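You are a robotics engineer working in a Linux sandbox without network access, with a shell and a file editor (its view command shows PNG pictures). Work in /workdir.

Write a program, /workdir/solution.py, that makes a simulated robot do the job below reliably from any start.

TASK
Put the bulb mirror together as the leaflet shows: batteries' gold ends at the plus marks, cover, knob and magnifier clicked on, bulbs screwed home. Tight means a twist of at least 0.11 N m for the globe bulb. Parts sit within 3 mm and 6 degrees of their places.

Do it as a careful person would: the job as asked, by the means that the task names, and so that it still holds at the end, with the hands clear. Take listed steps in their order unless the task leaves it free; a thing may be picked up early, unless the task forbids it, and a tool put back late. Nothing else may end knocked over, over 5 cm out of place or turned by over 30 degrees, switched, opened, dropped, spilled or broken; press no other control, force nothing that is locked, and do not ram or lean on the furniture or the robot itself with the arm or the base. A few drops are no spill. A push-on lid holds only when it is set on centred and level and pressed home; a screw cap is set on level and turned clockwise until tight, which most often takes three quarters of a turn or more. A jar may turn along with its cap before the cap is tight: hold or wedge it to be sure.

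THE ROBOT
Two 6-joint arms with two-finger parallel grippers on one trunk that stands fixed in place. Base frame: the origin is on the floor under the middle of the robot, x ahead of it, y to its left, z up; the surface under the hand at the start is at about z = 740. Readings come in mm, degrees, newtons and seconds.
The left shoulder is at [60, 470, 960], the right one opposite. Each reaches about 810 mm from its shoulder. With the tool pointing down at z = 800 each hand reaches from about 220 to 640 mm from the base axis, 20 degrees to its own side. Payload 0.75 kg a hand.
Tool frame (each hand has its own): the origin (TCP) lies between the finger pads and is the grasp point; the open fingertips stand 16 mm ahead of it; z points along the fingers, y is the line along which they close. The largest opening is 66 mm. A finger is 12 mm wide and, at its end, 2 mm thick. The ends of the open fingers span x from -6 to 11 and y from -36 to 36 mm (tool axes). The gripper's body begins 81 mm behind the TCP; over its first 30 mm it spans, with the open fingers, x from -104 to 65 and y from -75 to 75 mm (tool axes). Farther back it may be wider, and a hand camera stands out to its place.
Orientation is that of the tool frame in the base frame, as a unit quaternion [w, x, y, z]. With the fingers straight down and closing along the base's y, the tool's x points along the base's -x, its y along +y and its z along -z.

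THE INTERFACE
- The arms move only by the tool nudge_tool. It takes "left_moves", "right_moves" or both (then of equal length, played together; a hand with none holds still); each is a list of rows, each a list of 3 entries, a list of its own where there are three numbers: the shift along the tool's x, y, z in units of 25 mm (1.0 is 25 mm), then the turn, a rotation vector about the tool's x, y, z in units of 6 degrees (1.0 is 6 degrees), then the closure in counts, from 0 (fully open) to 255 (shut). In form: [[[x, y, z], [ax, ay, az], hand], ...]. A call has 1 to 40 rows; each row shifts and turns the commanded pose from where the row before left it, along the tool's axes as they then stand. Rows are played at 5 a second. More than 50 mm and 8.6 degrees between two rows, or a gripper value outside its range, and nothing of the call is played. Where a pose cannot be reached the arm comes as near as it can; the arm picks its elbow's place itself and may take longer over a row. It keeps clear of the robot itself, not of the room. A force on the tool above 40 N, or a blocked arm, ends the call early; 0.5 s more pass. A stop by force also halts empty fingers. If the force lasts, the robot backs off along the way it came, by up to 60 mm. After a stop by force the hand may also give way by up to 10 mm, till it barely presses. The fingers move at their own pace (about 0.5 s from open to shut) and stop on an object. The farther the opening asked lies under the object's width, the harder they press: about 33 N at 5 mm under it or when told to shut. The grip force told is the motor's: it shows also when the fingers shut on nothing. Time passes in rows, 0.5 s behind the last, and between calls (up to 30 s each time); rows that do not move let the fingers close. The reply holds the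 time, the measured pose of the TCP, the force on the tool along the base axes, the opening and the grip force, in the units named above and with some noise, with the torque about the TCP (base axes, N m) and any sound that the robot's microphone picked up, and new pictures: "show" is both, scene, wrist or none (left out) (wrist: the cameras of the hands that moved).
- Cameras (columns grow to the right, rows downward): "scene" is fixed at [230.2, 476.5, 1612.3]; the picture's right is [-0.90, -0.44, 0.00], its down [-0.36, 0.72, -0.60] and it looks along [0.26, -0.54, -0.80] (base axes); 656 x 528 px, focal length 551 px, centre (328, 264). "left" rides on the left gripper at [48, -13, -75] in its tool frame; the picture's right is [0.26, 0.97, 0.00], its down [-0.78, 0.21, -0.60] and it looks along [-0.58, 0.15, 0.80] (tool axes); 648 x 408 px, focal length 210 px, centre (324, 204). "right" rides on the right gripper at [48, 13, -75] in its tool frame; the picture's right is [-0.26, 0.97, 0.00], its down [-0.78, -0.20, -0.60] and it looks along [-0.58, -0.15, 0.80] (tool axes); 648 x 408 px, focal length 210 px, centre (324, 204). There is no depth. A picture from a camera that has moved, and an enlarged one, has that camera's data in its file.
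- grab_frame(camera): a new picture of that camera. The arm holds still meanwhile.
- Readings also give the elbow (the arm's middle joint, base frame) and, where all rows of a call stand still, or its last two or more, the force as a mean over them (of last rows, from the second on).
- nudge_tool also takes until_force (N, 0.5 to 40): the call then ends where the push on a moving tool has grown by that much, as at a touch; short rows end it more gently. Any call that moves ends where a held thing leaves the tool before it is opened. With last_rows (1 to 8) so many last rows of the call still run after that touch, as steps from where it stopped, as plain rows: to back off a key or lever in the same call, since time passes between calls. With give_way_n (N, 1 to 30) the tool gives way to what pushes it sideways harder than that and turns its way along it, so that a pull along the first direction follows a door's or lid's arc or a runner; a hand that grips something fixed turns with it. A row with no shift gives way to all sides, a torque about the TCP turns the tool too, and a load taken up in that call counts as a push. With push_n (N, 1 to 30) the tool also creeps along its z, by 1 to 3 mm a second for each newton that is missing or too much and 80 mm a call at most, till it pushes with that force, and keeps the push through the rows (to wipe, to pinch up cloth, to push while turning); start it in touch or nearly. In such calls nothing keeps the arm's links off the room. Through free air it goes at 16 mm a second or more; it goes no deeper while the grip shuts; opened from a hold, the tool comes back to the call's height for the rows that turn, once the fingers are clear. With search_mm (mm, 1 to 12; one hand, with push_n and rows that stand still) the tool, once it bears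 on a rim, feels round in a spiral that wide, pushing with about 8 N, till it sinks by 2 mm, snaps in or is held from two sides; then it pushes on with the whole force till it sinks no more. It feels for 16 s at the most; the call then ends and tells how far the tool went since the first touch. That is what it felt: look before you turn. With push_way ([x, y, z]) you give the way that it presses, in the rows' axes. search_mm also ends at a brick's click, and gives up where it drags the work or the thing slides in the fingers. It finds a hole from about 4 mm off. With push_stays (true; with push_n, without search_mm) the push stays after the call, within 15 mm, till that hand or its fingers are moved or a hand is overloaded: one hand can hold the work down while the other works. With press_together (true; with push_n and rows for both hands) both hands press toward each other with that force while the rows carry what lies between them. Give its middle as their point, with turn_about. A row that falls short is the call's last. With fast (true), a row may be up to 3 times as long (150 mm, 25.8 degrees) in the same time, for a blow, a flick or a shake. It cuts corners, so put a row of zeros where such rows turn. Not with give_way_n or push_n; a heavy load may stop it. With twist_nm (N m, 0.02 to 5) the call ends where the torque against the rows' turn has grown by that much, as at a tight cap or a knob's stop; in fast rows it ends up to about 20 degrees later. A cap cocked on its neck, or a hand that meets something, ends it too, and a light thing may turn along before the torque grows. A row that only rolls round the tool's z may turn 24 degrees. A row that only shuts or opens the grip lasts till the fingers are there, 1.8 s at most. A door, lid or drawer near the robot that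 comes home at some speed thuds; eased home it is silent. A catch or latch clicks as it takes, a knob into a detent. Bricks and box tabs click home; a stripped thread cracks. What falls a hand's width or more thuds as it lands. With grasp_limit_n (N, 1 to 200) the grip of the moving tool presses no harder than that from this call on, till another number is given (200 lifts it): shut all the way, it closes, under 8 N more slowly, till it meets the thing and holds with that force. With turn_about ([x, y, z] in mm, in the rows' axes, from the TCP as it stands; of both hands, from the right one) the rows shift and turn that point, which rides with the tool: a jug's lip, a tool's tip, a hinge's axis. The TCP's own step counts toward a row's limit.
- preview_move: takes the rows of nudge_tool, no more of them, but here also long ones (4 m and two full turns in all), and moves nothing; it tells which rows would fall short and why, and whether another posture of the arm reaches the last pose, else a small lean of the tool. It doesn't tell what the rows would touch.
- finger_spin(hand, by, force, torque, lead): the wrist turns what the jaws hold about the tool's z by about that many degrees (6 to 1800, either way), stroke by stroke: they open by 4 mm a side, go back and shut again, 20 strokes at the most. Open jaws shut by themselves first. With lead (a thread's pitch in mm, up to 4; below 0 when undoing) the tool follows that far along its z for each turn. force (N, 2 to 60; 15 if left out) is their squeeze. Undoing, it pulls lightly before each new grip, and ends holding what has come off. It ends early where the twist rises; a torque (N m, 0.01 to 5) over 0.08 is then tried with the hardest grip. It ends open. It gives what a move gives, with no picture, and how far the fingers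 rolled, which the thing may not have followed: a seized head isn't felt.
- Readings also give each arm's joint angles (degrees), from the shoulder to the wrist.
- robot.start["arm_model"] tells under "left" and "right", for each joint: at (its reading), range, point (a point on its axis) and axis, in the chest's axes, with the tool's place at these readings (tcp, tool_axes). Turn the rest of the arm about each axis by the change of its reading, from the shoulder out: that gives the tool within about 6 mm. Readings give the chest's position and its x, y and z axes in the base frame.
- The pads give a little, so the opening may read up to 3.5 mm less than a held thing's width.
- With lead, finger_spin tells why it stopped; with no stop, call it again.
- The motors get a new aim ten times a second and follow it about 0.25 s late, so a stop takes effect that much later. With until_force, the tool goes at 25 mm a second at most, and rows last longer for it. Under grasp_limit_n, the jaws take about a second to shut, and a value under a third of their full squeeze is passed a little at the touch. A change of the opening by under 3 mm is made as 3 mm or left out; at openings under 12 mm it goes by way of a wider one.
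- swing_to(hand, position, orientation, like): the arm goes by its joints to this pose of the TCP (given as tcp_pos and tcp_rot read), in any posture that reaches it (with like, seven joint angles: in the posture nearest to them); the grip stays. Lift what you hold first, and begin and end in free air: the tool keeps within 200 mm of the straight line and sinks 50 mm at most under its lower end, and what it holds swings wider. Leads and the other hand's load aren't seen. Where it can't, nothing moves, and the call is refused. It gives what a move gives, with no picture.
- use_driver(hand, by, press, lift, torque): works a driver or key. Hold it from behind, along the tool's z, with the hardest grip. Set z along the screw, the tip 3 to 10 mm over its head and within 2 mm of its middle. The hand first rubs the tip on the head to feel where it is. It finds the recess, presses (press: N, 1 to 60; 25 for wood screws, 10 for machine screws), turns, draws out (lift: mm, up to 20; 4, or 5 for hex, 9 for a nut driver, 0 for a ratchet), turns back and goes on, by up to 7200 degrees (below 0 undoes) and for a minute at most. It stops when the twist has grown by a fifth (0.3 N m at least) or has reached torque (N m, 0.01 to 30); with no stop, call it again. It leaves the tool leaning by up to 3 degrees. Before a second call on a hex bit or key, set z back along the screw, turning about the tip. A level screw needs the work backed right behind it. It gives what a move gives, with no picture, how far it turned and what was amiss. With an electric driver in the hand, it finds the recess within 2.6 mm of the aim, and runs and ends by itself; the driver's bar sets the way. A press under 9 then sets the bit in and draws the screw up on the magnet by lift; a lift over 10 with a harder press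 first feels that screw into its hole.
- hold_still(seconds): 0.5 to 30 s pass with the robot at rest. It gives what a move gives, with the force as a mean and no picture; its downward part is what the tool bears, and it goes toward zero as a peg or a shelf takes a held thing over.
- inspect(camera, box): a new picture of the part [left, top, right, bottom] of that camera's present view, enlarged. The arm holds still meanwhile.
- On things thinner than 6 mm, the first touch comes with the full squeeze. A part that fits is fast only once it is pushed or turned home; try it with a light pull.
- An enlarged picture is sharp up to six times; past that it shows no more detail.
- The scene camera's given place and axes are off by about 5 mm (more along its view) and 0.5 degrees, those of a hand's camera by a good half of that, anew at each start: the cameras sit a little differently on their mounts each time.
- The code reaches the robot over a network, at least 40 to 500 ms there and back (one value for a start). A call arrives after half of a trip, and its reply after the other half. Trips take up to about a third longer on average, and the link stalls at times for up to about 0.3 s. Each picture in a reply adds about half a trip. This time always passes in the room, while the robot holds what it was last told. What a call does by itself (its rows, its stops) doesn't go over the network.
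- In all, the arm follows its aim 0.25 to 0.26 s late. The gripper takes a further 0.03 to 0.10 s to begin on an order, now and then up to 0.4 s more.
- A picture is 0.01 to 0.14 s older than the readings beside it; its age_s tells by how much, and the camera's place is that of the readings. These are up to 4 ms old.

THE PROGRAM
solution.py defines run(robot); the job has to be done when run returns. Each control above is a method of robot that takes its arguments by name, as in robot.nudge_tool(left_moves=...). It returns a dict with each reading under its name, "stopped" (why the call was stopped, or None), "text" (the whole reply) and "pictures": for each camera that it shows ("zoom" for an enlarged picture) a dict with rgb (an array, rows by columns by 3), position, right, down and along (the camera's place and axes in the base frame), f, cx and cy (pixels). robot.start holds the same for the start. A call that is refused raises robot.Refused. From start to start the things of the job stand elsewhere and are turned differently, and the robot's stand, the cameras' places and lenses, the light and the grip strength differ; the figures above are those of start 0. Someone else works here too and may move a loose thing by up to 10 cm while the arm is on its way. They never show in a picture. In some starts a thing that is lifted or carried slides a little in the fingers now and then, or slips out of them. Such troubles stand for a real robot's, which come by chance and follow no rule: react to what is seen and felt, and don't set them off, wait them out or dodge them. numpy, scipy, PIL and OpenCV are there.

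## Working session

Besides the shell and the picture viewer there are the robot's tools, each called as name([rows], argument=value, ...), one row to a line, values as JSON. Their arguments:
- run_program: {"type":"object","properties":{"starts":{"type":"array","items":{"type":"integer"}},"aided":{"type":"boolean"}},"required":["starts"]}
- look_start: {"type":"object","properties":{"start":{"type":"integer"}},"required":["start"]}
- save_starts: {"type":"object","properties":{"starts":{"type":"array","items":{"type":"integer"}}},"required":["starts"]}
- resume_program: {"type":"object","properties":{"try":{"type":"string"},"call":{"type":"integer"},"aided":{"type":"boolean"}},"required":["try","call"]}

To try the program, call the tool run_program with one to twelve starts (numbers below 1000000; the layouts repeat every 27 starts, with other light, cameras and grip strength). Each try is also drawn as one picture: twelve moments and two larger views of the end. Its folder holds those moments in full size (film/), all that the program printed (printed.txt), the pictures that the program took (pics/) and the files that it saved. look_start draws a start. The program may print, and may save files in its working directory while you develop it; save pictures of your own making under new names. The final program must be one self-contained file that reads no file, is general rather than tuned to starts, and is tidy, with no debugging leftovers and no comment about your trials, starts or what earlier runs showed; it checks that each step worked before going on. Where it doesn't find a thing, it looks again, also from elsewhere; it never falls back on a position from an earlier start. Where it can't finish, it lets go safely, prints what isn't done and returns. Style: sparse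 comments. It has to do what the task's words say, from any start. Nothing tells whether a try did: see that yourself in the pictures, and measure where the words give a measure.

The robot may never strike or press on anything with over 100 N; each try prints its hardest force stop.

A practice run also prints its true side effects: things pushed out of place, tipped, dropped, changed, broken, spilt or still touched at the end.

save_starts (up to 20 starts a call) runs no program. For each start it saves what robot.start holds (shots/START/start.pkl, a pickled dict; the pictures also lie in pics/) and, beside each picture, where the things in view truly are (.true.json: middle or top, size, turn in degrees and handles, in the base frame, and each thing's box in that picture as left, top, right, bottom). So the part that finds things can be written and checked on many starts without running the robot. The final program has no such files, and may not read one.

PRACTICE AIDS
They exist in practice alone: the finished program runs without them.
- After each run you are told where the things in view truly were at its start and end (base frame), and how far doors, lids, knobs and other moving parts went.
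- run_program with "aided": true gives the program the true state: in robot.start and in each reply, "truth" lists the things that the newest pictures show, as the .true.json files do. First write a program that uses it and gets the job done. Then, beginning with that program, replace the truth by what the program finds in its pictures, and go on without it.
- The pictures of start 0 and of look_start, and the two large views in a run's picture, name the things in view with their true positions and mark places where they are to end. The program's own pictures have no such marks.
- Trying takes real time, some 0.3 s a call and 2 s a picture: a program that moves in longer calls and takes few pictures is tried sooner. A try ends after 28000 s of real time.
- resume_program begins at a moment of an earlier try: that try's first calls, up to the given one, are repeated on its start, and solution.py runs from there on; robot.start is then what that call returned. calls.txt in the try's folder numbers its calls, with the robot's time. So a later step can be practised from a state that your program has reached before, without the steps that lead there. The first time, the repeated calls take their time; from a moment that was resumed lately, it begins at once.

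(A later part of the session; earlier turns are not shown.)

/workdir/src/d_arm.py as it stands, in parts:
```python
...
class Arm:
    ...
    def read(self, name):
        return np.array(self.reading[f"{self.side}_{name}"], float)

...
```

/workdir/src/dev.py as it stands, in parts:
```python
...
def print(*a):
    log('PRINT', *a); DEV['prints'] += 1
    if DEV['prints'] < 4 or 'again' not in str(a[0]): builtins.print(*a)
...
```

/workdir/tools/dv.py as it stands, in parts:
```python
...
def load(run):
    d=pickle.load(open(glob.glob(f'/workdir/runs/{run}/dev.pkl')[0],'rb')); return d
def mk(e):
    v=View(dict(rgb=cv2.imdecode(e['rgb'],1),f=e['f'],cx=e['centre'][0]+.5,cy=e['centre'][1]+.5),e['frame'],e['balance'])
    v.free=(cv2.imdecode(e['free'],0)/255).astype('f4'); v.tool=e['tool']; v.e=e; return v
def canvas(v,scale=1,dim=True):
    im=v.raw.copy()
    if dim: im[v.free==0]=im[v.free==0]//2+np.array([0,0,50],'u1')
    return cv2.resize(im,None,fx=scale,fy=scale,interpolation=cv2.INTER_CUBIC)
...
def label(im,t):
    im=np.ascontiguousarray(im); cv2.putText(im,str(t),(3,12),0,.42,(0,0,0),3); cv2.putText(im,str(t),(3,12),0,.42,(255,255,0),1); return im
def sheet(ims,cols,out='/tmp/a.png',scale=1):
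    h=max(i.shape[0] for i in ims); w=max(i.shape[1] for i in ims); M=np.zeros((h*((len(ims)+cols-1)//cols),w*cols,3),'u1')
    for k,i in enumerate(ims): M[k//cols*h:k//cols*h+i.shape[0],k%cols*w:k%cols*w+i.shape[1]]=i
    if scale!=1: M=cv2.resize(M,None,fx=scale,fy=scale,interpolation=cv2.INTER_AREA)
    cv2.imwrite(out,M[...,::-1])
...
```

```bash
cd /workdir && cat src/d_arm.py src/dev.py; cat tools/dv.py
```

```text
# ---------------------------------------------------------------- the arms

UPPER_ARM, FOREARM, HAND = 305.9, 300.0, 199.75
OPENING, STAGE = 66.0, 3.5
# How far joint zeros, the shoulder's seat and the tool's seat may be off their readings.
ARM_DOUBT = np.array([1.2, 0.6, 0.7, 3, 1.5, 1.2, 0.3, 0.3, 0.3, 4, 3, 1.5, 0.3, 0.3, 0.3, 0.6, 0.6, 0.8])
JOINT_PLAY = np.array([0.04, 0.04, 0.06, 0.1, 0.1, 0.1])
FRICTION = np.array([0.13, 1.15, 0.27, 0.14, 0.14, 0.12])
STIFFNESS = np.array([2.3, 4.2, 5.5, 2.3, 2.0, 0.8])


class Trouble(Exception):
    pass


def forward(q):
    """Tool pose and elbow, seen from the shoulder, for swivel, shoulder, elbow, twist, bend and roll."""
    swivel = about(EZ, q[..., 0])
    elbow = UPPER_ARM * (swivel @ about(EY, q[..., 1]))[..., 2]
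    forearm = swivel @ about(EY, q[..., 1] + 90 - q[..., 2])
    turn = forearm @ about(EX, q[..., 3]) @ about(EY, q[..., 4] + 90) @ about(EZ, q[..., 5])
    return pose(turn, elbow + FOREARM * forearm[..., 0] + HAND * turn[..., 2]), elbow


def backward(frame):
    wrist = frame[..., :3, 3] - HAND * frame[..., :3, 2]
    far = np.clip(norm(wrist, axis=-1), 50, UPPER_ARM + FOREARM - 0.1)
    swivel = heading(wrist)
    elbow = np.degrees(np.arccos((UPPER_ARM ** 2 + FOREARM ** 2 - far ** 2) / (2 * UPPER_ARM * FOREARM)))
    shoulder = angle(wrist, EZ) - np.degrees(np.arccos((UPPER_ARM ** 2 + far ** 2 - FOREARM ** 2) / (2 * UPPER_ARM * far)))
    turn = (about(EZ, swivel) @ about(EY, shoulder + 90 - elbow)).swapaxes(-1, -2) @ frame[..., :3, :3]
    twist, bend = np.degrees(np.arctan2(turn[..., 1, 2], -turn[..., 2, 2])), angle(turn[..., 2], EX)
    roll = heading(((about(EX, twist) @ about(EY, bend + 90)).swapaxes(-1, -2) @ turn)[..., 0])
    return np.stack([swivel, shoulder, elbow, twist, bend, roll], -1)


def leeway(q):
    """Degrees left before the first joint comes to the end of its useful range."""
    low, high = np.array([-110, -25, 50, -110, 14, -170]), np.array([110, 80.5, 163, 110, 122, 170])
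    return np.minimum(q - low, high - q).min(-1)


def sag(q):
    """How far the arm's weight draws each joint off its aim."""
    reach = UPPER_ARM * math.sin(math.radians(q[1])) + FOREARM * math.sin(math.radians(q[2] - q[1]))
    return np.array([0, reach / 330, -0.3, 0, 0, 0])


def between(a, b, count):
    shares = np.arange(1, count + 1)[:, None] / count
    return pose(a[:3, :3] @ rot(shares * rotvec(inv(a) @ b)), a[:3, 3] + shares * (b - a)[:3, 3])


class Arm:
    """One arm. Poses are true ones in the base frame; joints are as the motors read them."""

    def __init__(self, robot, side):
        self.robot, self.side, self.reading = robot, side, dict(robot.start)
        self.sign = sign = 1 if side == "left" else -1
        self.shoulder = np.add(robot.start["arm_model"][side]["point"][1], robot.start["chest position"]).round()
        self.given_mount = pose([[0.2562 * sign, -0.7757, -0.5768], [0.9666, 0.2053 * sign, 0.1531 * sign],
                                 [0, -0.5968, 0.8024]], (48.2, -12.75 * sign, -74.8))
        self.mount = self.given_mount
        self.bias = self.read("tcp_pos") - self.shoulder - self.reported(robot.start["pictures"][side])[:3, 3]
        self.errors, self.calibrated = np.zeros(18), False
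        self.trim = np.zeros(6)
        self.closure, self.load, self.clicked, self.lost_at = 0, None, False, None
        self.note(robot.start)
        self.forget_aim()

    def read(self, name):
        return np.array(self.reading[f"{self.side}_{name}"], float)

    def reported(self, picture):
        return shift(-self.shoulder) @ View.given(picture) @ inv(self.given_mount)

    def note(self, reply):
        self.reading.update(reply)
        w, *xyz = self.read("tcp_rot")
        tool = pose(Rotation.from_quat([*xyz, w]).as_matrix(), self.read("tcp_pos") - self.bias - self.shoulder)

        def misfit(q):
            frame, elbow = forward(q)
            return np.r_[step_of(inv(tool) @ frame) * [2, 2, 2, 1, 1, 1], elbow + self.shoulder - self.read("elbow")]

        q = backward(tool)
        for _ in range(2):
            q = q - np.linalg.lstsq(slopes_of(misfit, q), misfit(q), rcond=1e-3)[0]
        self.q, self.width = q, float(self.read("width"))

    def call(self, control, **arguments):
        reply = getattr(self.robot, control)(**arguments)
        self.note(reply)
        self.clicked |= bool(re.search("heard:.*(snap|click)", reply["text"]))
        if reply["stopped"] or "out of reach" in reply["text"]:
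            self.forget_aim()
        if self.load and self.width < self.load.kind.width - 6:
            lost, self.load, self.lost_at = self.load, None, self.frame[:3, 3]
            raise Trouble(f"the {lost.kind.name} slipped out of the {self.side} hand")
        return reply

    def nudge(self, rows, **options):
        return self.call("nudge_tool", **{self.side + "_moves": rows}, **options)

    def still(self, count):
        return [[[0, 0, 0], [0, 0, 0], self.closure]] * count

    def frame_at(self, q, errors=None):
        errors = self.errors if errors is None else errors
        return shift(self.shoulder) @ moved(errors[6:12]) @ forward(q + errors[:6])[0] @ moved(errors[12:])

    def joints_for(self, frame):
        seat = shift(self.shoulder) @ moved(self.errors[6:12])
        return backward(inv(seat) @ frame @ inv(moved(self.errors[12:]))) - self.errors[:6]

    @property
    def frame(self):
        return self.frame_at(self.q)

    def pointing(self, place, way, roll=0):
        """The tool pose at this place whose z points this way, with the wrist at this roll."""
        frame = pose(swing(EZ, way), place)
        return frame @ pose(about(EZ, roll - self.joints_for(frame)[..., 5]))

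    def command(self, aims, rest=0, **options):
        """Plays the motors' aims as rows. A stop ends it."""
        rows = []
        for aim in aims:
            for count in range(1, 60):
                frames = forward(np.linspace(self.aim, aim, count + 1))[0]
                steps = step_of(inv(frames[:-1]) @ frames[1:])
                if norm(steps[:, :3], axis=1).max() < 8.4 and norm(steps[:, 3:], axis=1).max() < 48:
                    break
            rows += [[(step[3:] / 25).tolist(), (step[:3] / 6).tolist(), self.closure] for step in steps]
            self.aim = aim
        rows += self.still(rest)
        show = options.pop("show", "none")
        while True:
            part, rows = rows[:40], rows[40:]
            reply = self.nudge(part, show="none" if rows else show, **options)
            if reply["stopped"] or not rows:
                return reply

    def roll(self, degrees, pace=24, rest=0, **options):
        count = math.ceil(abs(degrees) / pace)
        self.aim, self.wish = np.add([self.aim, self.wish], [0, 0, 0, 0, 0, degrees])
        return self.nudge([[[0, 0, 0], [0, 0, degrees / count / 6], self.closure]] * count + self.still(rest), **options)

    def start_from(self, q):
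        self.wish, self.mark, self.way = q, q + self.trim, np.zeros(6)

    def forget_aim(self):
        self.aim, self.aim_known = self.q, False
        self.start_from(self.q)

    def renew_aim(self):
        """In free air, makes the commanded pose a known one again."""
        if not self.aim_known:
            frame = forward(self.q - sag(self.q))[0]
            x, y, z, w = Rotation.from_matrix(frame[:3, :3]).as_quat()
            try:
                self.call("swing_to", hand=self.side, position=(frame[:3, 3] + self.shoulder).tolist(), orientation=[w, x, y, z])
            except self.robot.Refused:
                return
            self.aim, self.aim_known, self.trim = backward(frame), True, np.zeros(6)
            self.start_from(self.q)

    def follow(self, path, ahead=0, **options):
        """Follows a path of joint angles, aiming ahead of each joint by what friction holds it back."""
        aims, self.wish = [], path[-1]
        for q in path + self.trim:
            moves = abs(q - self.mark) > FRICTION / 4
            self.way, self.mark = np.where(moves, np.sign(q - self.mark), self.way), np.where(moves, q, self.mark)
            aims.append(q - sag(q) + FRICTION * self.way)
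        return self.command(np.array(aims) + ahead, **options)

    def line(self, start, goal, pace):
        step = step_of(inv(start) @ goal)
        frames = between(start, goal, int(max(norm(step[3:]) / pace, norm(step[:3]) / 5)) + 1)
        if norm(step[3:]) > 6:
            frames = np.concatenate([frames[:-1], between([start, *frames][-2], goal, 4)[[1, 2, 3]]])
        return list(self.joints_for(frames))

    def go(self, goal, pace=20, **options):
        return self.follow(self.line(self.frame_at(self.wish), goal, pace), **options)

    def rise(self, mm, **options):
        reply = self.go(shift(0, 0, mm) @ self.frame, **options)
        self.renew_aim()
        return reply

    def travel(self, goal, relief, **options):
        """Rises clear of what stands in the way, swings over and comes straight down on the goal."""
        if not self.aim_known:
            self.rise(25)
        start, q = self.frame, self.joints_for(goal)
        count = int(max(abs(q - self.q).max() / 7, norm((goal - start)[:3, 3]) / 32)) + 1
        frames = self.frame_at(np.linspace(self.q, q, count + 1))
        points = hand_skin(self.width)
        if self.load:
            points = np.vstack([points, apply(self.load.pose, self.load.kind.hull[::7])])
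        lifts = relief.depths(frames, points, np.maximum(relief.wide, TABLE + 28))[0] + (18 if self.load else 24)
        heights = frames[:, 2, 3] + np.clip(lifts, 0, 200)
        heights = np.minimum(np.maximum.accumulate(heights), np.maximum.accumulate(heights[::-1])[::-1])
        frames[:, 2, 3] = np.maximum.reduce([heights, np.r_[heights[1:], 0], np.r_[0, heights[:-1]]])
        path = self.line(start, frames[0], 25) if frames[0, 2, 3] > start[2, 3] + 1 else []
        path += list(self.joints_for(frames[1:]))
        path += self.line(frames[-1], goal, 20) if frames[-1, 2, 3] > goal[2, 3] + 1 else []
        self.trim *= 0.7
        reply = self.follow(path, **options)
        if reply["stopped"]:
            raise Trouble(f"the {self.side} arm was stopped on its way: {reply['stopped']}")
        return reply

    def miss(self, goal, point):
        return apply(self.frame, point) - apply(goal, point)

    def descend(self, goal, point=(0, 0, 0), aiming=True):
        """Comes straight down in like stages, till the goal or a touch. Gives the sideways miss at a point of the tool.

        While it is aiming, each stage makes up for the last one's miss.
        """
        top = (self.frame_at(self.wish) - goal)[2, 3]
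        for height in np.linspace(top, 0, max(round(top / STAGE), 1) + 1)[1:]:
            frame = shift(0, 0, height) @ goal
            stopped = self.go(frame)["stopped"]
            miss = self.miss(frame, point)
            if stopped or miss[2] > (6 if aiming else 3):
                break
            if aiming:
                self.trim += self.joints_for(shift(np.clip(-miss / 2, -1.5, 1.5)) @ frame) - self.joints_for(frame)
        return norm(miss[:2])

    def torques(self, q, point, force):
        return np.degrees(force @ slopes_of(lambda x: apply(self.frame_at(x), point), q)) / 1000

    def bear(self, goal, point, force, aside=0, **options):
        """Leans down with this force, and maybe aside, on what holds a point of the tool up over its goal."""
        q = self.joints_for(shift(0, 0, self.miss(goal, point)[2]) @ goal)
        torque = self.torques(q, point, aside - force * EZ)
        self.start_from(q)
        return self.follow([q], FRICTION * np.tanh(2 * torque) + torque / STIFFNESS, **options)

    def relax(self):
        self.start_from(self.q)
        self.follow([self.q])

    def grip(self, opening, **options):
        self.closure = int(round(255 * (1 - np.clip(opening, 0, OPENING) / OPENING)))
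        return self.nudge(self.still(1), **options)

    def let_go(self, opening):
        self.load = None
        self.grip(opening)


# ---- development harness (not part of the final program)
import pickle, time, traceback, sys, builtins
np.set_printoptions(precision=1, suppress=True, linewidth=220)
_LOG = open('log.txt', 'w')
def log(*a):
    _LOG.write(re.sub(r' +', ' ', f'[{DEV["n"]} {DEV["t"]:.0f}] ' + ' '.join(map(str, a))).replace('[ ', '[') + '\n'); _LOG.flush()
def print(*a):
    log('PRINT', *a); DEV['prints'] += 1
    if DEV['prints'] < 4 or 'again' not in str(a[0]): builtins.print(*a)
DEV = dict(n=0, t=0, rec=[], truth=[], views=[], prints=0, job=None, act='')
class Spy:
    def __init__(s, robot): s.start = robot.start; DEV['truth'] = robot.start.get('truth', [])
    @property
    def Refused(s): return _ROBOT.Refused
    def __getattr__(s, name):
        if name.startswith('__'): raise AttributeError(name)
        def f(**k):
            try: r = getattr(_ROBOT, name)(**k)
            finally: DEV['n'] += 1
            DEV['t'] = r.get('time_s', DEV['t'])
            if r.get('truth') and r.get('pictures'): DEV['truth'] = r['truth']
            DEV['rec'].append((DEV['n'], name, k, {a: b for a, b in r.items() if a not in ('pictures', 'truth')}))
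            extra = [l for l in r.get('text', '').split('\n') if not l.startswith(('left_', 'right_', 'time_s', 'chest', 'left joints', 'right joints', 'stops so far')) and name not in ('inspect', 'grab_frame')]
            if extra and any(extra): log(' text:', name, ' | '.join(extra).replace('; the commanded pose is now the measured one', '')[:260])
            return r
        return f
def keep(tag, view, **more):
    DEV['views'].append(dict(tag=tag, act=DEV['act'], n=DEV['n'], rgb=cv2.imencode('.png', view.raw)[1], frame=view.frame.copy(), f=view.f, centre=view.centre, balance=view.balance,
        free=cv2.imencode('.png', (view.free * 255).astype('u1'))[1], tool=getattr(view, 'tool', None), side=view.arm.side if getattr(view, 'arm', None) else 'scene',
        width=view.arm.width if getattr(view, 'arm', None) else None, truth=DEV['truth'], **more))
def dump():
    pickle.dump({k: v for k, v in DEV.items() if k not in ('job', 'zoom', 'stop')}, open('dev.pkl', 'wb'))
def truth(name): return [t for t in DEV['truth'] if name == t['name']]
TRUE_NAME = dict(battery='battery', cover='battery cover', knob='dimmer knob', magnifier='round magnifier', bulb='globe bulb')
def true_miss(kind, T):
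    c = apply(T, {BULB: (0, 0, -11.5), COVER: (0, 0, -3), KNOB: (0, 0, -2), MAGNIFIER: (0, 0, -4)}.get(kind, (0, 0, 0)))
    t = min(truth(TRUE_NAME[kind.name]), key=lambda t: norm(t['centre'] - c), default=None)
    return 'no truth' if t is None else f"true-est {t['centre'] - c} tilt {t['tilt']}/{angle(T[:3, 2], EZ):.0f}"
def wrap_method(cls, name):
    def deco(f):
        orig = getattr(cls, name); setattr(cls, name, lambda self, *a, **k: f(orig, self, *a, **k))
    return deco
@wrap_method(Rig, 'fit_mirror')
def _(orig, self, view, *a, **k):
    before = self.mirror.copy(); frame0 = view.frame.copy()
    out = orig(self, view, *a, **k); t = truth('bulb mirror')
    log(' mirror', view.arm.side[0] if view.arm else 'scene', 'share %.2f hits %d' % (view.fit.share, view.fit.hits), 'innov', step_of(inv(before) @ view.fit.pose),
        'M', self.state[42:], 'true', [*t[0]['centre'][:2], t[0]['yaw']] if t else '')
    keep('mirror', view, mirror=self.mirror if out is None else out, fit=view.fit.pose, share=view.fit.share, frame0=frame0)
    return out
@wrap_method(Rig, 'zoom')
def _(orig, self, *a, **k):
    DEV['zoom'] = v = orig(self, *a, **k); return v
@wrap_method(Job, 'close_fit')
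def _(orig, self, arm, kind, guess, slack, *a, **k):
    fit, tool = orig(self, arm, kind, guess, slack, *a, **k); v = DEV.pop('zoom')
    keep('part', v, kind=kind.name, guess=guess, slack=slack, fit=fit.pose, share=fit.share, held=bool(arm.load))
    log(' fit', kind.name, 'held' if arm.load else '', 'share %.2f hits %d' % (fit.share, fit.hits), 'change', step_of(inv(guess) @ fit.pose), true_miss(kind, fit.pose))
    return fit, tool
@wrap_method(Bench, 'observe')
def _(orig, self, view, *a, **k):
    keep('observe', view, mirror=self.rig.mirror); orig(self, view, *a, **k)
    log(' loose', ' '.join(f'{p.kind.name[:2]}({p.place[0]:.0f},{p.place[1]:.0f})' for p in self.loose))
@wrap_method(Planner, 'pickup')
def _(orig, self, seat, parts, arms, *a):
    r = orig(self, seat, parts, arms, *a)
    if not a: log(' pickup', seat.name, 'cost %.1f' % r[0], r[1].side, r[2].place, 'tilt %.0f' % angle(r[3][:3, 2], -EZ), 'q', r[1].joints_for(r[3]).round())
    return r
def status(arm, ref, tag='', point=(0, 0, 0)):
    log(' ' + tag, 'off', apply(arm.frame, point) - apply(ref, point), 'F', arm.read('wrist_force'), 'w', arm.width)
@wrap_method(Arm, 'bear')
def _(orig, self, frame, point, force, *a, **k):
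    z = self.miss(frame, point)[2]; r = orig(self, frame, point, force, *a, **k); status(self, frame, f'bear{force}{"s" if a and norm(a[0]) else ""} from {z:.1f}', point); return r
@wrap_method(Arm, 'descend')
def _(orig, self, goal, point=(0, 0, 0), *a, **k):
    n = DEV['n']; r = orig(self, goal, point, *a, **k)
    if DEV['act'] != 'screw_home': status(self, goal, f'{"settle" if k.get("aiming", True) else "lower"} x{DEV["n"] - n} z {apply(goal, point)[2]:.1f} elbow {self.q[2]:.0f} tilt {angle(goal[:3, 2], -EZ):.0f}', point)
    return r
@wrap_method(Arm, 'roll')
def _(orig, self, degrees, *a, **k):
    q = self.q[5]; r = orig(self, degrees, *a, **k)
    if 'twist_nm' in k: log(' rolled %.0f of %.0f' % (self.q[5] - q, degrees), 'twist %.2f' % (-self.read('wrist_torque') @ self.frame[:3, 2]), 'g', self.read('finger_force'), 'tilt %.0f' % angle(self.frame[:3, 2], -EZ))
    return r
@wrap_method(Job, 'view_load')
def _(orig, self, arm, *a):
    before = arm.load.pose.copy(); orig(self, arm, *a)
    if arm.load.kind is BULB: log(' cap', 'score %.2f' % DEV['cap'], 'change', step_of(before @ inv(arm.load.pose))[:3], true_miss(BULB, arm.frame @ arm.load.pose))
_aim_cap = aim_cap
def aim_cap(*a):
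    r = _aim_cap(*a); DEV['cap'] = r[1]; return r
for _name in ('find_mirror', 'calibrate', 'survey', 'search_round', 'roll_out', 'pull_mirror', 'fetch', 'lay_down', 'insert', 'press_home', 'screw_home'):
    @wrap_method(Job, _name)
    def _(orig, self, *a, _name=_name, **k):
        DEV['act'] = _name
        log(_name.upper(), *[getattr(x, 'name', None) or getattr(x, 'side', None) or (x if np.shape(x) == (3,) and _name == 'pull_mirror' else '') for x in a if not isinstance(x, list)])
        return orig(self, *a, **k)
class _P(pickle.Pickler):
    def persistent_id(self, o):
        if isinstance(o, Kind): return ('kind', o.name)
        if isinstance(o, type) and o.__name__ in ('Job', 'Rig', 'Arm', 'Bench', 'Planner', 'Part', 'Seat', 'Spy'): return ('class', o.__name__)
        if isinstance(o, Spy): return ('spy', '')
class _U(pickle.Unpickler):
    def persistent_load(self, p):
        return {k.name: k for k in KINDS}[p[1]] if p[0] == 'kind' else _SPY if p[0] == 'spy' else globals()[p[1]]
def _shallow(o): return dict(cls=type(o).__name__, d=o.__dict__)
_P.reducer_override = lambda self, o: (object.__new__, (type(o),), o.__dict__) if type(o).__name__ in ('Job', 'Rig', 'Arm', 'Bench', 'Planner', 'Part', 'Seat') else NotImplemented
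@wrap_method(Job, 'advance')
def _(orig, self, step):
    for arm in self.arms: arm.reading = {k: v for k, v in arm.reading.items() if k not in ('pictures', 'truth')}
    with open(f'ck_{DEV["n"]}.pkl', 'wb') as f: _P(f).dump(self)
    if DEV.get('stop') and DEV['stop'](self): raise KeyboardInterrupt
    return orig(self, step)
def dev_run(robot, resume=None, stop=None, patch=None):
    global _ROBOT, _SPY
    _ROBOT, _SPY = robot, Spy(robot); DEV['stop'] = stop
    try:
        if resume:
            _SPY.start = pickle.load(open(f'/workdir/runs/{resume[0]}/start.pkl', 'rb'))
            job = _U(open(f'/workdir/runs/{resume[0]}/ck_{resume[1]}.pkl', 'rb')).load(); DEV['n'] = resume[1]
            job.rig.left.errors, job.rig.right.errors = job.rig.state[Rig.LEFT], job.rig.state[Rig.RIGHT]
        else: job = Job(_SPY)
        for arm in job.arms: arm.__dict__.setdefault('lost_at', None)
        for seat in job.bench.seats: seat.__dict__.setdefault('misses', 0)
        pickle.dump(_SPY.start, open('start.pkl', 'wb'))
        if patch: patch(job)
        job.work()
    except KeyboardInterrupt: log('STOPPED')
    except Exception: log(traceback.format_exc()); builtins.print(traceback.format_exc())
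    DEV['stop'] = None; log('END'); dump()
import pickle,glob,sys,time
for f in sorted(glob.glob('/workdir/src/[a-w]_*.py')): exec(compile(open(f).read(),f,'exec'))
np.set_printoptions(precision=2,suppress=True,linewidth=200)
def load(run):
    d=pickle.load(open(glob.glob(f'/workdir/runs/{run}/dev.pkl')[0],'rb')); return d
def mk(e):
    v=View(dict(rgb=cv2.imdecode(e['rgb'],1),f=e['f'],cx=e['centre'][0]+.5,cy=e['centre'][1]+.5),e['frame'],e['balance'])
    v.free=(cv2.imdecode(e['free'],0)/255).astype('f4'); v.tool=e['tool']; v.e=e; return v
def canvas(v,scale=1,dim=True):
    im=v.raw.copy()
    if dim: im[v.free==0]=im[v.free==0]//2+np.array([0,0,50],'u1')
    return cv2.resize(im,None,fx=scale,fy=scale,interpolation=cv2.INTER_CUBIC)
def dots(im,v,P,col=(255,0,255),scale=1,r=12):
    for u,s in zip(v.project(P),v.sees(P)):
        if s: cv2.circle(im,tuple((((u+.5)*scale-.5)*16).astype(int)),r,col,-1,16,4)
def draw(im,v,model,T,col=(255,0,255),scale=1):
    for P,W,st in model(v,T):
        if len(P): dots(im,v,P,col,scale)
    return im
def crop(im,v,p,mm,size=260,scale=1):
    u=(v.project(np.array(p,float))+.5)*scale; r=mm*v.f/max(v.depth(np.array(p,float)),20)*scale; k=size/(2*r)
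    return cv2.warpAffine(im,np.array([[k,0,size/2-k*u[0]],[0,k,size/2-k*u[1]]]),(size,size),flags=cv2.INTER_CUBIC)
def label(im,t):
    im=np.ascontiguousarray(im); cv2.putText(im,str(t),(3,12),0,.42,(0,0,0),3); cv2.putText(im,str(t),(3,12),0,.42,(255,255,0),1); return im
def sheet(ims,cols,out='/tmp/a.png',scale=1):
    h=max(i.shape[0] for i in ims); w=max(i.shape[1] for i in ims); M=np.zeros((h*((len(ims)+cols-1)//cols),w*cols,3),'u1')
    for k,i in enumerate(ims): M[k//cols*h:k//cols*h+i.shape[0],k%cols*w:k%cols*w+i.shape[1]]=i
    if scale!=1: M=cv2.resize(M,None,fx=scale,fy=scale,interpolation=cv2.INTER_AREA)
    cv2.imwrite(out,M[...,::-1])
STARTS16=(1,2,3,4,7,8,11,13,16,19,22,25)
def true_pose(t):
    c=np.array(t['centre'],float); n=t['name']
    if n=='battery': return 'battery',flat(*c,t['yaw'])
    if n=='battery cover': return 'cover',flat(*c,t['yaw'])@shift(0,0,3)
    if n=='dimmer knob': return 'knob',flat(*c,0)@shift(0,0,2)
    if n=='round magnifier': return 'magnifier',flat(*c,0)@shift(0,0,4)
    return None,None
NAME={'battery':BATTERY,'battery cover':COVER,'dimmer knob':KNOB,'round magnifier':MAGNIFIER,'globe bulb':BULB}
def centre_of(kind,T): return apply(T,{BULB:(0,0,-11.5),COVER:(0,0,-3),KNOB:(0,0,-2),MAGNIFIER:(0,0,-4)}.get(kind,(0,0,0)))
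class FakeR:
    class Refused(Exception): pass
    def __init__(s,k): s.start=pickle.load(open(f'/workdir/shots/{k%27}/start.pkl','rb'))
def relief_pic(b,scale=1):
    r=b.relief(); im=cv2.applyColorMap((255*np.clip((r.close-735)/200,0,1)**.5).astype('u1'),cv2.COLORMAP_TURBO)[...,::-1].copy()
    im[int((b.edge-200)/2.5)]=255
    return np.ascontiguousarray(im[::-1,::-1])
class _U(pickle.Unpickler):
    def persistent_load(self, p):
        return {k.name: k for k in KINDS}[p[1]] if p[0] == 'kind' else self.r if p[0] == 'spy' else globals()[p[1]]
def cks(run): return sorted(int(f.split('_')[-1][:-4]) for f in glob.glob(f'/workdir/runs/{run}/ck_*'))
def ck(run,n):
    n=max(k for k in cks(run) if k<=n); u=_U(open(f'/workdir/runs/{run}/ck_{n}.pkl','rb')); u.r=FakeR(0); u.r.start=pickle.load(open(f'/workdir/runs/{run}/start.pkl','rb'))
    job=u.load(); job.rig.left.errors, job.rig.right.errors = job.rig.state[Rig.LEFT], job.rig.state[Rig.RIGHT]; return job
```

```bash
cd /workdir && sed -n '648,674p' runs/026_start4/calls.txt | cut -c1-260; ls runs/026_start4/pics | tail -5; ls runs/026_start4/pics | wc -l; ls runs/026_start4 | grep -v ck_
```

```text
648 1070.2 s nudge_tool
649 1072.8 s nudge_tool
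650 1074.1 s nudge_tool
651 1074.9 s nudge_tool
652 1075.7 s nudge_tool
653 1076.5 s nudge_tool
654 1077.4 s nudge_tool
655 1083.0 s nudge_tool
656 1084.8 s nudge_tool
657 1086.2 s nudge_tool
658 1090.5 s nudge_tool
659 1095.8 s nudge_tool
660 1096.1 s inspect
661 1097.9 s nudge_tool
662 1099.7 s nudge_tool
663 1100.6 s nudge_tool
664 1101.4 s nudge_tool
665 1102.2 s nudge_tool
666 1103.0 s nudge_tool
667 1103.8 s nudge_tool
668 1104.6 s nudge_tool
669 1105.4 s nudge_tool
670 1109.6 s nudge_tool
671 1111.2 s nudge_tool
672 1112.4 s nudge_tool
673 1115.8 s nudge_tool
674 1140.7 s nudge_tool
958_left.png
959_left.json
959_left.png
961_scene.json
961_scene.png
568
calls.txt
dev.pkl
film
film.png
log.txt
pics
printed.txt
solution.py
start.pkl
```

```bash
cd /workdir && cat > /tmp/t.py <<'E'
exec(open('tools/dv.py').read())
d=load('026_start4')
for n,name,k,r in d['rec']:
    if 648<=n<=672: print(n,name,r['time_s'],r.get('left_tcp_pos'),r.get('left_width'),r.get('left_finger_force'),r.get('left_wrist_force'),r.get('stopped'))
ims=[]
for e in d['views']:
    if 640<=e['n']<=674 and e['tag'] in('part','observe'):
        v=mk(e); im=canvas(v,1,False)
        print(e['n'],e['tag'],[ (t['centre'],t['yaw'],t['tilt']) for t in e['truth'] if t['name']=='globe bulb' and t['centre'][2]<785])
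        ims.append(label(im,e['n']))
sheet(ims,3,scale=.75)
E
python3 /tmp/t.py
```

```text
648 nudge_tool 1070.2 [651.3, 285.9, 849.9] 51.0 0.1 [-5.5, 1.2, 0.1] None
649 nudge_tool 1072.8 [666.5, 285.5, 796.8] 51.0 0.0 [2.0, -0.9, 1.0] None
650 nudge_tool 1074.1 [667.5, 285.3, 784.5] 51.0 0.1 [0.3, 0.2, 2.5] None
651 nudge_tool 1074.9 [667.0, 285.6, 779.8] 51.0 0.1 [2.4, -0.1, 2.1] None
652 nudge_tool 1075.7 [666.1, 285.8, 774.0] 51.0 0.0 [-2.9, 0.3, 2.1] None
653 nudge_tool 1076.5 [667.4, 284.8, 771.7] 51.0 0.1 [-9.4, 4.1, 0.9] None
654 nudge_tool 1077.4 [666.4, 284.2, 766.1] 50.9 0.1 [-2.3, 1.1, 2.4] None
655 nudge_tool 1083.0 [666.0, 283.6, 765.9] 39.8 33.3 [2.8, -0.6, 8.7] None
656 nudge_tool 1084.8 [666.3, 283.5, 766.2] 50.6 0.1 [4.8, -1.8, 1.8] None
657 nudge_tool 1086.2 [664.8, 283.0, 796.1] 50.7 0.0 [0.7, -0.6, -2.9] None
658 nudge_tool 1090.5 [666.6, 282.7, 800.1] 65.8 0.1 [11.0, -3.2, -1.2] None
659 nudge_tool 1095.8 [647.9, 293.0, 859.6] 65.8 0.0 [0.5, -0.6, 1.9] NoneTraceback (most recent call last):
  File "/tmp/t.py", line 4, in <module>
    if 648<=n<=672: print(n,name,r['time_s'],r.get('left_tcp_pos'),r.get('left_width'),r.get('left_finger_force'),r.get('left_wrist_force'),r.get('stopped'))
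                                 ~^^^^^^^^^^
KeyError: 'time_s'
```

View /tmp/a.png

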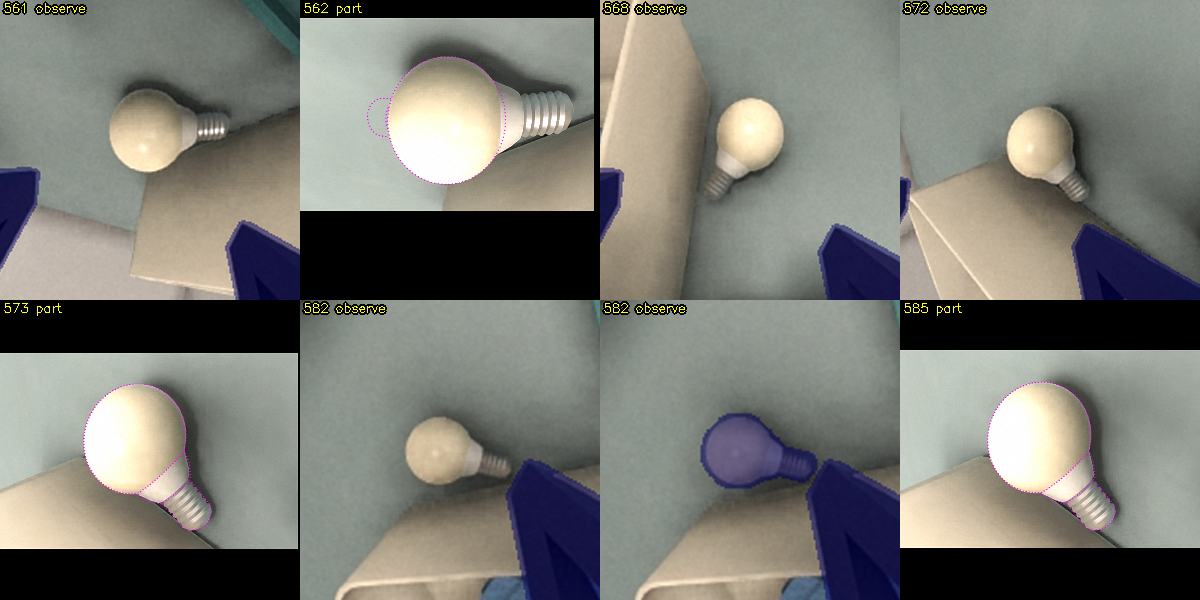

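```bash
cd /workdir && sed -i "s/r\['time_s'\]/r.get('time_s')/; s/if 648<=n<=672/if 660<=n<=672/" /tmp/t.py && python3 /tmp/t.py
```

```text
660 inspect None None None None None None
661 nudge_tool 1097.9 [647.1, 292.6, 858.0] 0.0 25.6 [-2.2, 0.6, 1.1] None
662 nudge_tool 1099.7 [678.6, 290.8, 806.9] 0.0 25.7 [-5.3, 1.7, 1.3] None
663 nudge_tool 1100.6 [679.1, 290.6, 803.6] 0.0 26.0 [-3.4, 0.9, 1.3] None
664 nudge_tool 1101.4 [682.3, 287.2, 803.2] 0.0 25.9 [-6.5, 2.5, 0.7] None
665 nudge_tool 1102.2 [682.1, 287.3, 800.4] 0.0 25.6 [1.3, 0.3, 1.4] None
666 nudge_tool 1103.0 [682.1, 287.1, 796.4] 0.0 25.8 [0.2, 0.1, 1.3] None
667 nudge_tool 1103.8 [680.6, 287.2, 791.9] 0.0 25.6 [1.1, 0.8, 1.7] None
668 nudge_tool 1104.6 [681.2, 287.1, 790.6] 0.0 25.8 [0.9, -0.3, 2.1] None
669 nudge_tool 1105.4 [681.6, 287.2, 789.1] 0.0 25.9 [-0.5, 0.8, 3.4] None
670 nudge_tool 1109.6 [644.0, 269.8, 788.0] 0.0 25.5 [6.4, -2.1, -1.7] None
671 nudge_tool 1111.2 [643.2, 268.8, 813.4] 0.0 25.6 [0.7, -0.1, -3.8] None
672 nudge_tool 1112.4 [643.5, 268.3, 815.0] 65.9 0.0 [2.5, -0.5, -2.1] None
643 part [([660.0, 292.0, 759.0], 35.0, 92)]
646 observe [([660.0, 292.0, 759.0], 35.0, 92)]
647 part [([660.0, 292.0, 759.0], 35.0, 92)]
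659 observe [([662.0, 291.0, 759.0], 35.0, 91)]
660 part [([662.0, 291.0, 759.0], 35.0, 91)]
673 observe [([785.0, 321.0, 756.0], 79.0, 80)]
```

View /tmp/a.png

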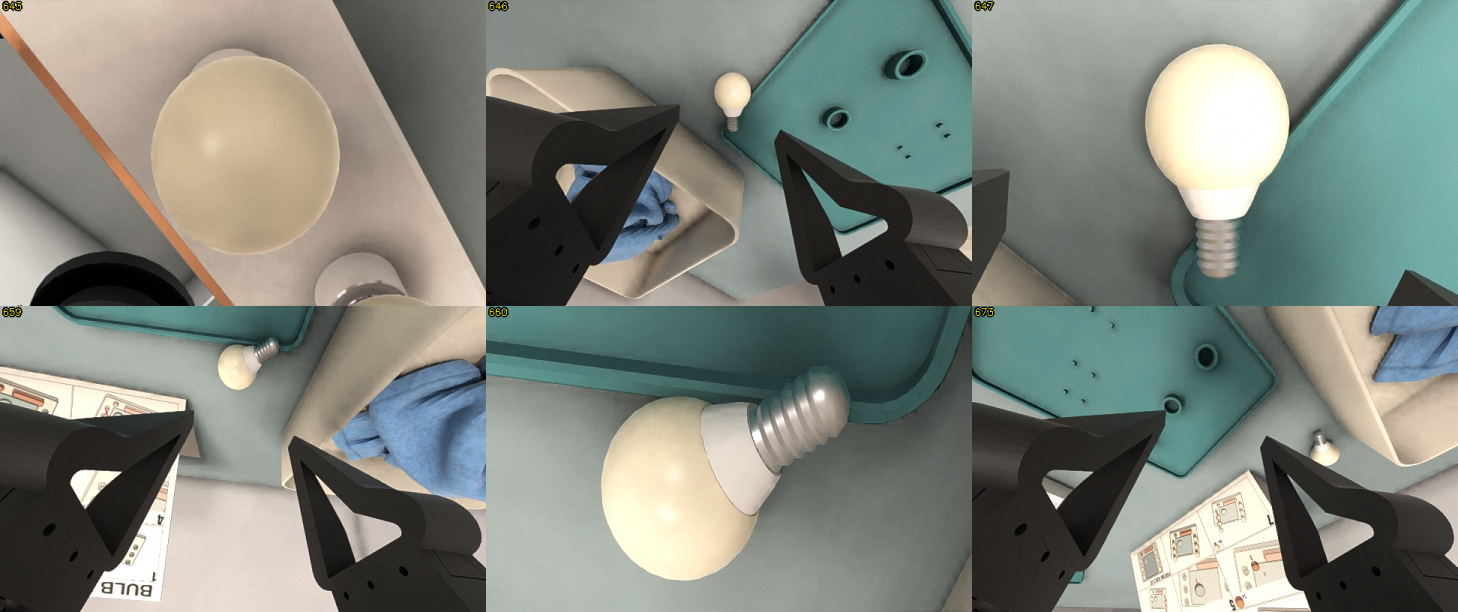

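```bash
cd /workdir && awk -F'[][ ]' '$2>=535 && $2<=640' runs/026_start11/log.txt | grep -v " mirror [lr]" | cut -c1-190
```

```text
[535 872] fit bulb held share 0.81 hits 119 change [-4.8 1.4 -0.1 1.1 -0. -0.3] true-est [-1.2 -1.5 -0.2] tilt 5/5
[535 872] cap score 1.34 change [-3.5 -1.3 2.7] true-est [-1.2 -1.3 0.2] tilt 5/5
[540 877] settle x4 z 787.0 elbow 122 tilt 40 off [0.8 1.3 2.2] F [1.6 0.7 -0.4] w 34.9
[545 882] settle x4 z 787.0 elbow 122 tilt 40 off [1.2 0.7 2. ] F [-1. -0.7 1. ] w 34.9
[550 887] settle x4 z 787.0 elbow 121 tilt 40 off [-0.2 -0.3 -0.3] F [-1.5 -1.1 0.2] w 34.9
[553 889] lower x3 z 775.0 elbow 122 tilt 40 off [-0.8 -0. -0.5] F [-2.3 -1.2 2.1] w 34.9
[554 890] bear2 from -0.5 off [-0.2 0.1 -0.7] F [-1.8 -1.7 9.6] w 34.9
[557 893] SCREW_HOME right bulb 1
[560 898] fit bulb share 0.88 hits 112 change [0.2 -0.2 0. -0.2 -0.6 4. ] true-est [-1.2 -1.4 -0. ] tilt 0/0
[566 911] rolled 299 of 300 twist -0.01 g 6.7 tilt 21
[568 915] text: nudge_tool heard: thud, thud, thud
[571 920] PRINT right bulb 1 could not be gripped; trying again
[572 922] SCREW_HOME right bulb 1
[575 927] fit bulb share 0.00 hits 0 change [0. 0. 0. 0. 0. 0.] true-est [-236.3 -11.6 -6. ] tilt 0/0
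[575 927] PRINT right bulb 1 does not sit right; trying again
[575 927] SEARCH_ROUND right 
[577 934] loose bu(562,231) bu(648,297)
[577 934] loose bu(562,231) bu(648,297)
[577 934] FETCH right bulb 1
[577 934] pickup right bulb 1 cost 3.4 left [562.1 230.7 764.9] tilt 9 q [-27. 60. 122. 6. 53. -14.]
[580 946] loose bu(562,232) bu(648,297)
[581 946] fit bulb share 0.56 hits 100 change [-2.8 -3.6 0. 1. 0.3 0. ] true-est [-0. -1. -0.1] tilt 72/70
[581 946] pickup right bulb 1 cost 3.9 left [562. 232. 764.1] tilt 18 q [-25. 55. 109. -5. 36. 15.]
[588 956] settle x4 z 774.4 elbow 109 tilt 18 off [-0.2 -0.6 -0. ] F [-1.1 -0.5 2.6] w 51.8
[591 959] fit bulb held share 0.59 hits 90 change [1.7 -8.9 0.4 1.3 0.2 0.4] true-est [-0.9 -0.4 2.6] tilt 73/61
[591 959] cap score 1.42 change [0. 2.1 -1.2] true-est [-0.4 -0.5 1. ] tilt 73/68
[591 959] INSERT left right bulb 1
[591 959] LAY_DOWN left 
[595 966] lower x3 z 769.5 elbow 130 tilt 10 off [-0.7 0.4 -0.3] F [-1.6 2.1 1.7] w 35.2
[597 969] FETCH right bulb 1
[597 969] pickup right bulb 1 cost 1.6 right [428.5 25.2 758.2] tilt 36 q [44. 67. 127. 42. 47. 100.]
[600 982] loose bu(429,31) bu(648,297)
[601 982] fit bulb share 0.78 hits 127 change [-0.5 -0.2 0. -0.2 0.1 0.2] true-est [0.8 -1.4 -0.5] tilt 72/70
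[601 982] pickup right bulb 1 cost 1.6 right [429.5 30.9 759.5] tilt 34 q [44. 70. 133. 38. 52. 102.]
[608 991] settle x4 z 766.3 elbow 132 tilt 34 off [-0.4 -0.9 -0.8] F [-5.4 -6.1 1.6] w 51.2
[611 994] fit bulb held share 0.76 hits 111 change [-0.4 -0.2 -1.6 -0.1 -0.1 -1. ] true-est [1.3 -0.4 -0.4] tilt 72/70
[611 994] cap score 1.89 change [0.2 -1.7 -0.2] true-est [1.1 -0.5 -1. ] tilt 72/71
[611 994] INSERT right right bulb 1
[613 999] fit bulb held share 0.78 hits 114 change [0. 1. -0.7 0.7 -0.1 -0.1] true-est [-1.7 -1.3 -0.1] tilt 1/1
[613 999] cap score 1.36 change [0.1 -1. 0.1] true-est [-1.8 -1.2 -0.1] tilt 1/1
[618 1004] settle x4 z 787.0 elbow 123 tilt 39 off [1. 1.4 3. ] F [1.9 1.3 0.7] w 35.8
[623 1009] settle x4 z 787.0 elbow 123 tilt 39 off [0.7 0.3 1.4] F [1.5 0.8 1.5] w 35.8
[626 1011] lower x3 z 775.0 elbow 122 tilt 39 off [0.4 -0.6 1.7] F [1. 0.7 1. ] w 35.8
[627 1012] bear2 from 1.7 off [-0.4 -0.7 -0.3] F [2.2 2.8 2.7] w 35.8
[630 1015] SCREW_HOME right bulb 1
[633 1020] fit bulb share 0.88 hits 112 change [0.3 0. -0.1 -0.1 -0.6 4.2] true-est [-0.4 -1.7 -0.2] tilt 0/0
[639 1032] rolled 299 of 300 twist 0.16 g 7.7 tilt 22
```

```bash
cd /workdir && awk -F'[][ ]' '$2>=640 && $2<=800' runs/026_start11/log.txt | grep -v " mirror [lr]" | cut -c1-150 | head -70; cat > /tmp/t.py <<'E'
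exec(open('tools/dv.py').read())
d=load('026_start11')
for n,name,k,r in d['rec']:
    if 560<=n<=572 or 636<=n<=646:
        print(n,name,r.get('time_s'),r.get('right_tcp_pos'),r.get('right_width'),r.get('right_finger_force'),r.get('right_wrist_force'),r.get('right_joint angles'),len(k.get('right_moves',[])),r.get('stopped'))
E
python3 /tmp/t.py
```

```text
[645 1046] rolled 299 of 300 twist 0.14 g 10.2 tilt 21
[650 1057] rolled 299 of 300 twist 0.10 g 7.2 tilt 21
[656 1072] text: nudge_tool stopped in row 18 (right hand): the torque grew by the amount asked
[656 1072] rolled 220 of 300 twist -0.06 g 6.8 tilt 21
[661 1077] text: nudge_tool stopped in row 3 (right hand): the torque grew by the amount asked
[661 1077] rolled 6 of 36 twist -0.23 g 19.2 tilt 21
[667 1085] fit bulb share 0.98 hits 113 change [-0. 0.1 -0.2 -0.6 -0.4 -4.4] true-est [-0.2 -1.2 0.4] tilt 0/0
[667 1085] FETCH right bulb 2
[667 1085] pickup right bulb 2 cost 4.0 left [647.6 297.5 764.3] tilt 28 q [-23. 64. 125. 29. 43. 107.]
[670 1101] loose bu(648,299)
[671 1101] fit bulb share 0.84 hits 144 change [1.9 -5.5 -0. 0.8 -0.1 -0.2] true-est [-0.4 -1.5 0.8] tilt 72/67
[671 1101] pickup right bulb 2 cost 4.2 left [647.8 298.8 763.7] tilt 24 q [-24. 69. 135. 26. 55. 109.]
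[678 1110] settle x4 z 771.8 elbow 135 tilt 24 off [0.2 -0.9 1.2] F [1.3 0.3 1.7] w 50.9
[681 1114] fit bulb held share 0.83 hits 108 change [1.3 3.8 0.8 -0. 0.1 -0.5] true-est [-0.9 -1.3 0.6] tilt 73/71
[681 1114] cap score 1.46 change [3.5 4.6 -0.9] true-est [-0.6 -1.3 0.3] tilt 73/72
[681 1114] INSERT left right bulb 2
[681 1114] LAY_DOWN left 
[685 1125] lower x3 z 768.7 elbow 127 tilt 15 off [0.2 -0.5 0.4] F [-1.1 0.8 1.9] w 35.8
[687 1128] FETCH right bulb 2
[687 1128] pickup right bulb 2 cost 1.7 right [433. 18.3 758.1] tilt 32 q [47. 62. 118. 30. 32. 128.]
[690 1139] loose bu(451,20)
[691 1139] fit bulb share 0.83 hits 140 change [-0.2 -0.2 -0. -0.2 0. 0.2] true-est [0.1 -0.7 -0.3] tilt 72/69
[691 1139] pickup right bulb 2 cost 1.5 right [451.4 20. 759.4] tilt 37 q [41. 70. 131. 43. 49. 99.]
[698 1148] settle x4 z 765.8 elbow 131 tilt 37 off [-0.2 0.2 -0.4] F [-4.3 -3.7 1.2] w 51.5
[701 1151] fit bulb held share 0.77 hits 109 change [-1.1 0.8 1.6 0.1 -0.1 0.1] true-est [1.2 -1.1 0.2] tilt 72/70
[701 1151] cap score 1.89 change [-0.5 -2. 0.4] true-est [1.2 -1. 0. ] tilt 72/71
[701 1151] INSERT right right bulb 2
[703 1158] fit bulb held share 0.80 hits 114 change [-0.2 0.1 1.2 0.6 0.1 0. ] true-est [-1.5 -0.8 0.1] tilt 1/1
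[703 1158] cap score 1.31 change [-0.4 -0.6 0.2] true-est [-1.3 -0.6 0.3] tilt 1/1
[708 1164] settle x4 z 787.0 elbow 113 tilt 35 off [0.1 -0.6 0.9] F [0.5 0.9 0.7] w 35.8
[711 1166] lower x3 z 775.0 elbow 113 tilt 35 off [1.4 1.6 5.8] F [-0.9 -1.9 6.8] w 35.8
[712 1167] bear2 from 5.8 off [0.4 -0. 1.6] F [3.7 1. 1.7] w 35.8
[715 1170] SCREW_HOME right bulb 2
[718 1175] fit bulb share 0.94 hits 111 change [-0.2 -0.1 -0.1 -0.1 -0.8 4. ] true-est [-0.8 -0.5 -0. ] tilt 0/0
[724 1189] rolled 299 of 300 twist 0.07 g 7.6 tilt 11
[730 1201] rolled 299 of 300 twist 0.05 g 5.8 tilt 11
[736 1213] rolled 299 of 300 twist 0.05 g 7.0 tilt 12
[742 1227] text: nudge_tool stopped in row 16 (right hand): the torque grew by the amount asked
[742 1227] rolled 186 of 300 twist -0.22 g 5.7 tilt 11
[748 1236] text: nudge_tool stopped in row 9 (right hand): the torque grew by the amount asked
[748 1236] rolled 29 of 36 twist -0.23 g 18.9 tilt 13
[754 1242] fit bulb share 1.00 hits 113 change [0. -0.1 -0. 0. 0. -4.5] true-est [-0.8 -0.8 0.5] tilt 0/0
[754 1242] FETCH right bulb 3
[754 1242] SURVEY bulb
[756 1249] loose 
[757 1252] loose 
[758 1257] loose 
[759 1259] loose 
[762 1270] loose 
[763 1272] loose 
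[764 1275] loose 
[765 1278] loose 
[767 1283] loose 
[767 1283] SEARCH_ROUND left 
[769 1290] loose 
[769 1290] loose 
[769 1290] SEARCH_ROUND right 
[772 1306] loose 
[772 1306] loose 
[772 1306] PRINT no bulb was found; trying again
[772 1306] FETCH right bulb 3
[772 1306] SURVEY bulb
[774 1315] loose 
[775 1318] loose 
[776 1324] loose 
[777 1329] loose 
[780 1338] loose 
[781 1346] loose 
[782 1350] loose 
[783 1352] loose 
560 inspect None None None None None None 0 None
561 nudge_tool 899.4 [556.7, -81.2, 887.1] 48.0 0.1 [-2.1, -1.3, 0.8] [38.3, 48.4, 0.0, 49.3, -1.1, 61.9, -59.9] 1 None
562 nudge_tool 903.6 [572.6, -68.7, 830.5] 48.0 0.2 [1.4, 1.7, 1.0] [38.3, 57.2, 0.0, 43.4, -1.0, 58.4, -149.6] 18 None
563 nudge_tool 904.3 [572.7, -68.7, 828.0] 48.0 0.0 [1.6, 2.4, 2.0] [38.3, 57.4, 0.0, 43.5, -1.0, 58.1, -149.6] 1 None
564 nudge_tool 905.1 [571.9, -69.5, 822.2] 48.0 0.1 [1.1, 1.9, 1.3] [38.3, 57.6, 0.0, 44.3, -1.0, 57.2, -149.6] 1 None
565 nudge_tool 906.6 [570.6, -70.7, 818.2] 35.5 7.8 [-1.1, 0.1, 3.4] [38.2, 57.9, 0.0, 44.3, -0.8, 57.5, -149.8] 1 None
566 nudge_tool 910.6 [572.7, -74.2, 816.8] 32.3 6.7 [-3.9, -5.0, 3.2] [37.8, 58.0, 0.0, 44.3, -0.7, 57.6, 148.9] 13 None
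567 nudge_tool 912.0 [572.8, -74.7, 816.9] 48.3 0.1 [-2.5, -2.2, -0.2] [37.8, 58.0, 0.0, 44.2, -0.9, 57.7, 149.4] 1 None
568 nudge_tool 915.3 [571.9, -72.2, 817.4] 48.3 0.1 [-6.3, -5.7, 1.2] [38.0, 58.2, 0.0, 43.9, -0.7, 57.8, -149.1] 13 None
569 nudge_tool 916.2 [572.5, -71.7, 814.6] 48.3 0.0 [-0.4, -0.1, 0.6] [38.1, 58.5, 0.0, 43.8, -0.8, 57.4, -149.6] 1 None
570 nudge_tool 917.0 [570.7, -69.7, 814.4] 48.3 0.0 [-5.1, -5.4, 0.4] [38.3, 58.5, 0.0, 43.8, -0.7, 57.6, -149.7] 1 None
571 nudge_tool 920.5 [570.8, -69.2, 815.3] 1.0 0.1 [-1.1, -0.1, -0.1] [38.4, 58.6, 0.0, 43.6, -1.2, 57.7, -149.5] 1 None
572 nudge_tool 921.5 [570.8, -69.1, 815.2] 12.8 0.1 [-0.1, -1.1, 0.8] [38.4, 58.6, 0.0, 43.6, -1.2, 57.7, -149.5] 1 None
636 nudge_tool 1026.1 [571.3, -69.5, 825.9] 48.0 0.1 [0.5, 0.9, 1.8] [38.4, 57.3, 0.0, 44.1, -1.2, 57.8, -149.9] 1 None
637 nudge_tool 1026.9 [571.4, -70.9, 821.2] 48.0 0.1 [-2.0, -2.1, 2.0] [38.2, 57.7, 0.0, 44.2, -1.0, 57.6, -150.1] 1 None
638 nudge_tool 1028.4 [570.8, -70.3, 818.8] 35.8 7.4 [2.1, 2.2, 3.9] [38.3, 57.7, 0.0, 44.7, -1.1, 56.9, -150.0] 1 None
639 nudge_tool 1032.4 [571.8, -71.3, 813.8] 34.9 7.7 [3.1, 3.3, 0.5] [38.2, 58.4, 0.0, 44.2, -1.0, 57.1, 148.6] 13 None
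640 nudge_tool 1033.4 [570.9, -72.4, 813.5] 47.7 0.1 [1.0, 1.0, 0.3] [38.2, 58.4, 0.0, 44.2, -1.0, 57.6, 149.8] 1 None
641 nudge_tool 1036.7 [570.9, -72.9, 812.3] 47.7 0.0 [-1.4, -1.9, 0.3] [38.1, 58.4, 0.0, 44.3, -1.0, 57.3, -149.4] 13 None
642 nudge_tool 1037.5 [570.6, -73.1, 812.2] 47.7 0.0 [-2.3, -1.7, 1.5] [38.1, 58.4, 0.0, 44.3, -1.0, 57.5, -149.9] 1 None
643 nudge_tool 1038.3 [570.8, -69.9, 816.9] 47.7 0.0 [-8.3, -6.5, 0.7] [38.3, 58.5, 0.0, 43.3, -1.0, 58.1, -149.8] 1 None
644 nudge_tool 1039.9 [574.1, -72.4, 816.4] 35.5 6.3 [2.0, -1.0, 3.6] [38.1, 58.5, 0.0, 43.6, -1.3, 57.5, -149.6] 1 None
645 nudge_tool 1045.6 [570.6, -70.3, 810.1] 33.6 10.2 [1.0, 1.4, 0.0] [38.3, 59.1, 0.0, 43.4, -1.1, 57.7, 149.6] 13 None
646 nudge_tool 1046.4 [570.5, -70.3, 810.0] 47.7 0.1 [2.9, 2.2, 0.1] [38.3, 59.1, 0.0, 43.4, -1.1, 57.7, 150.2] 1 None
```

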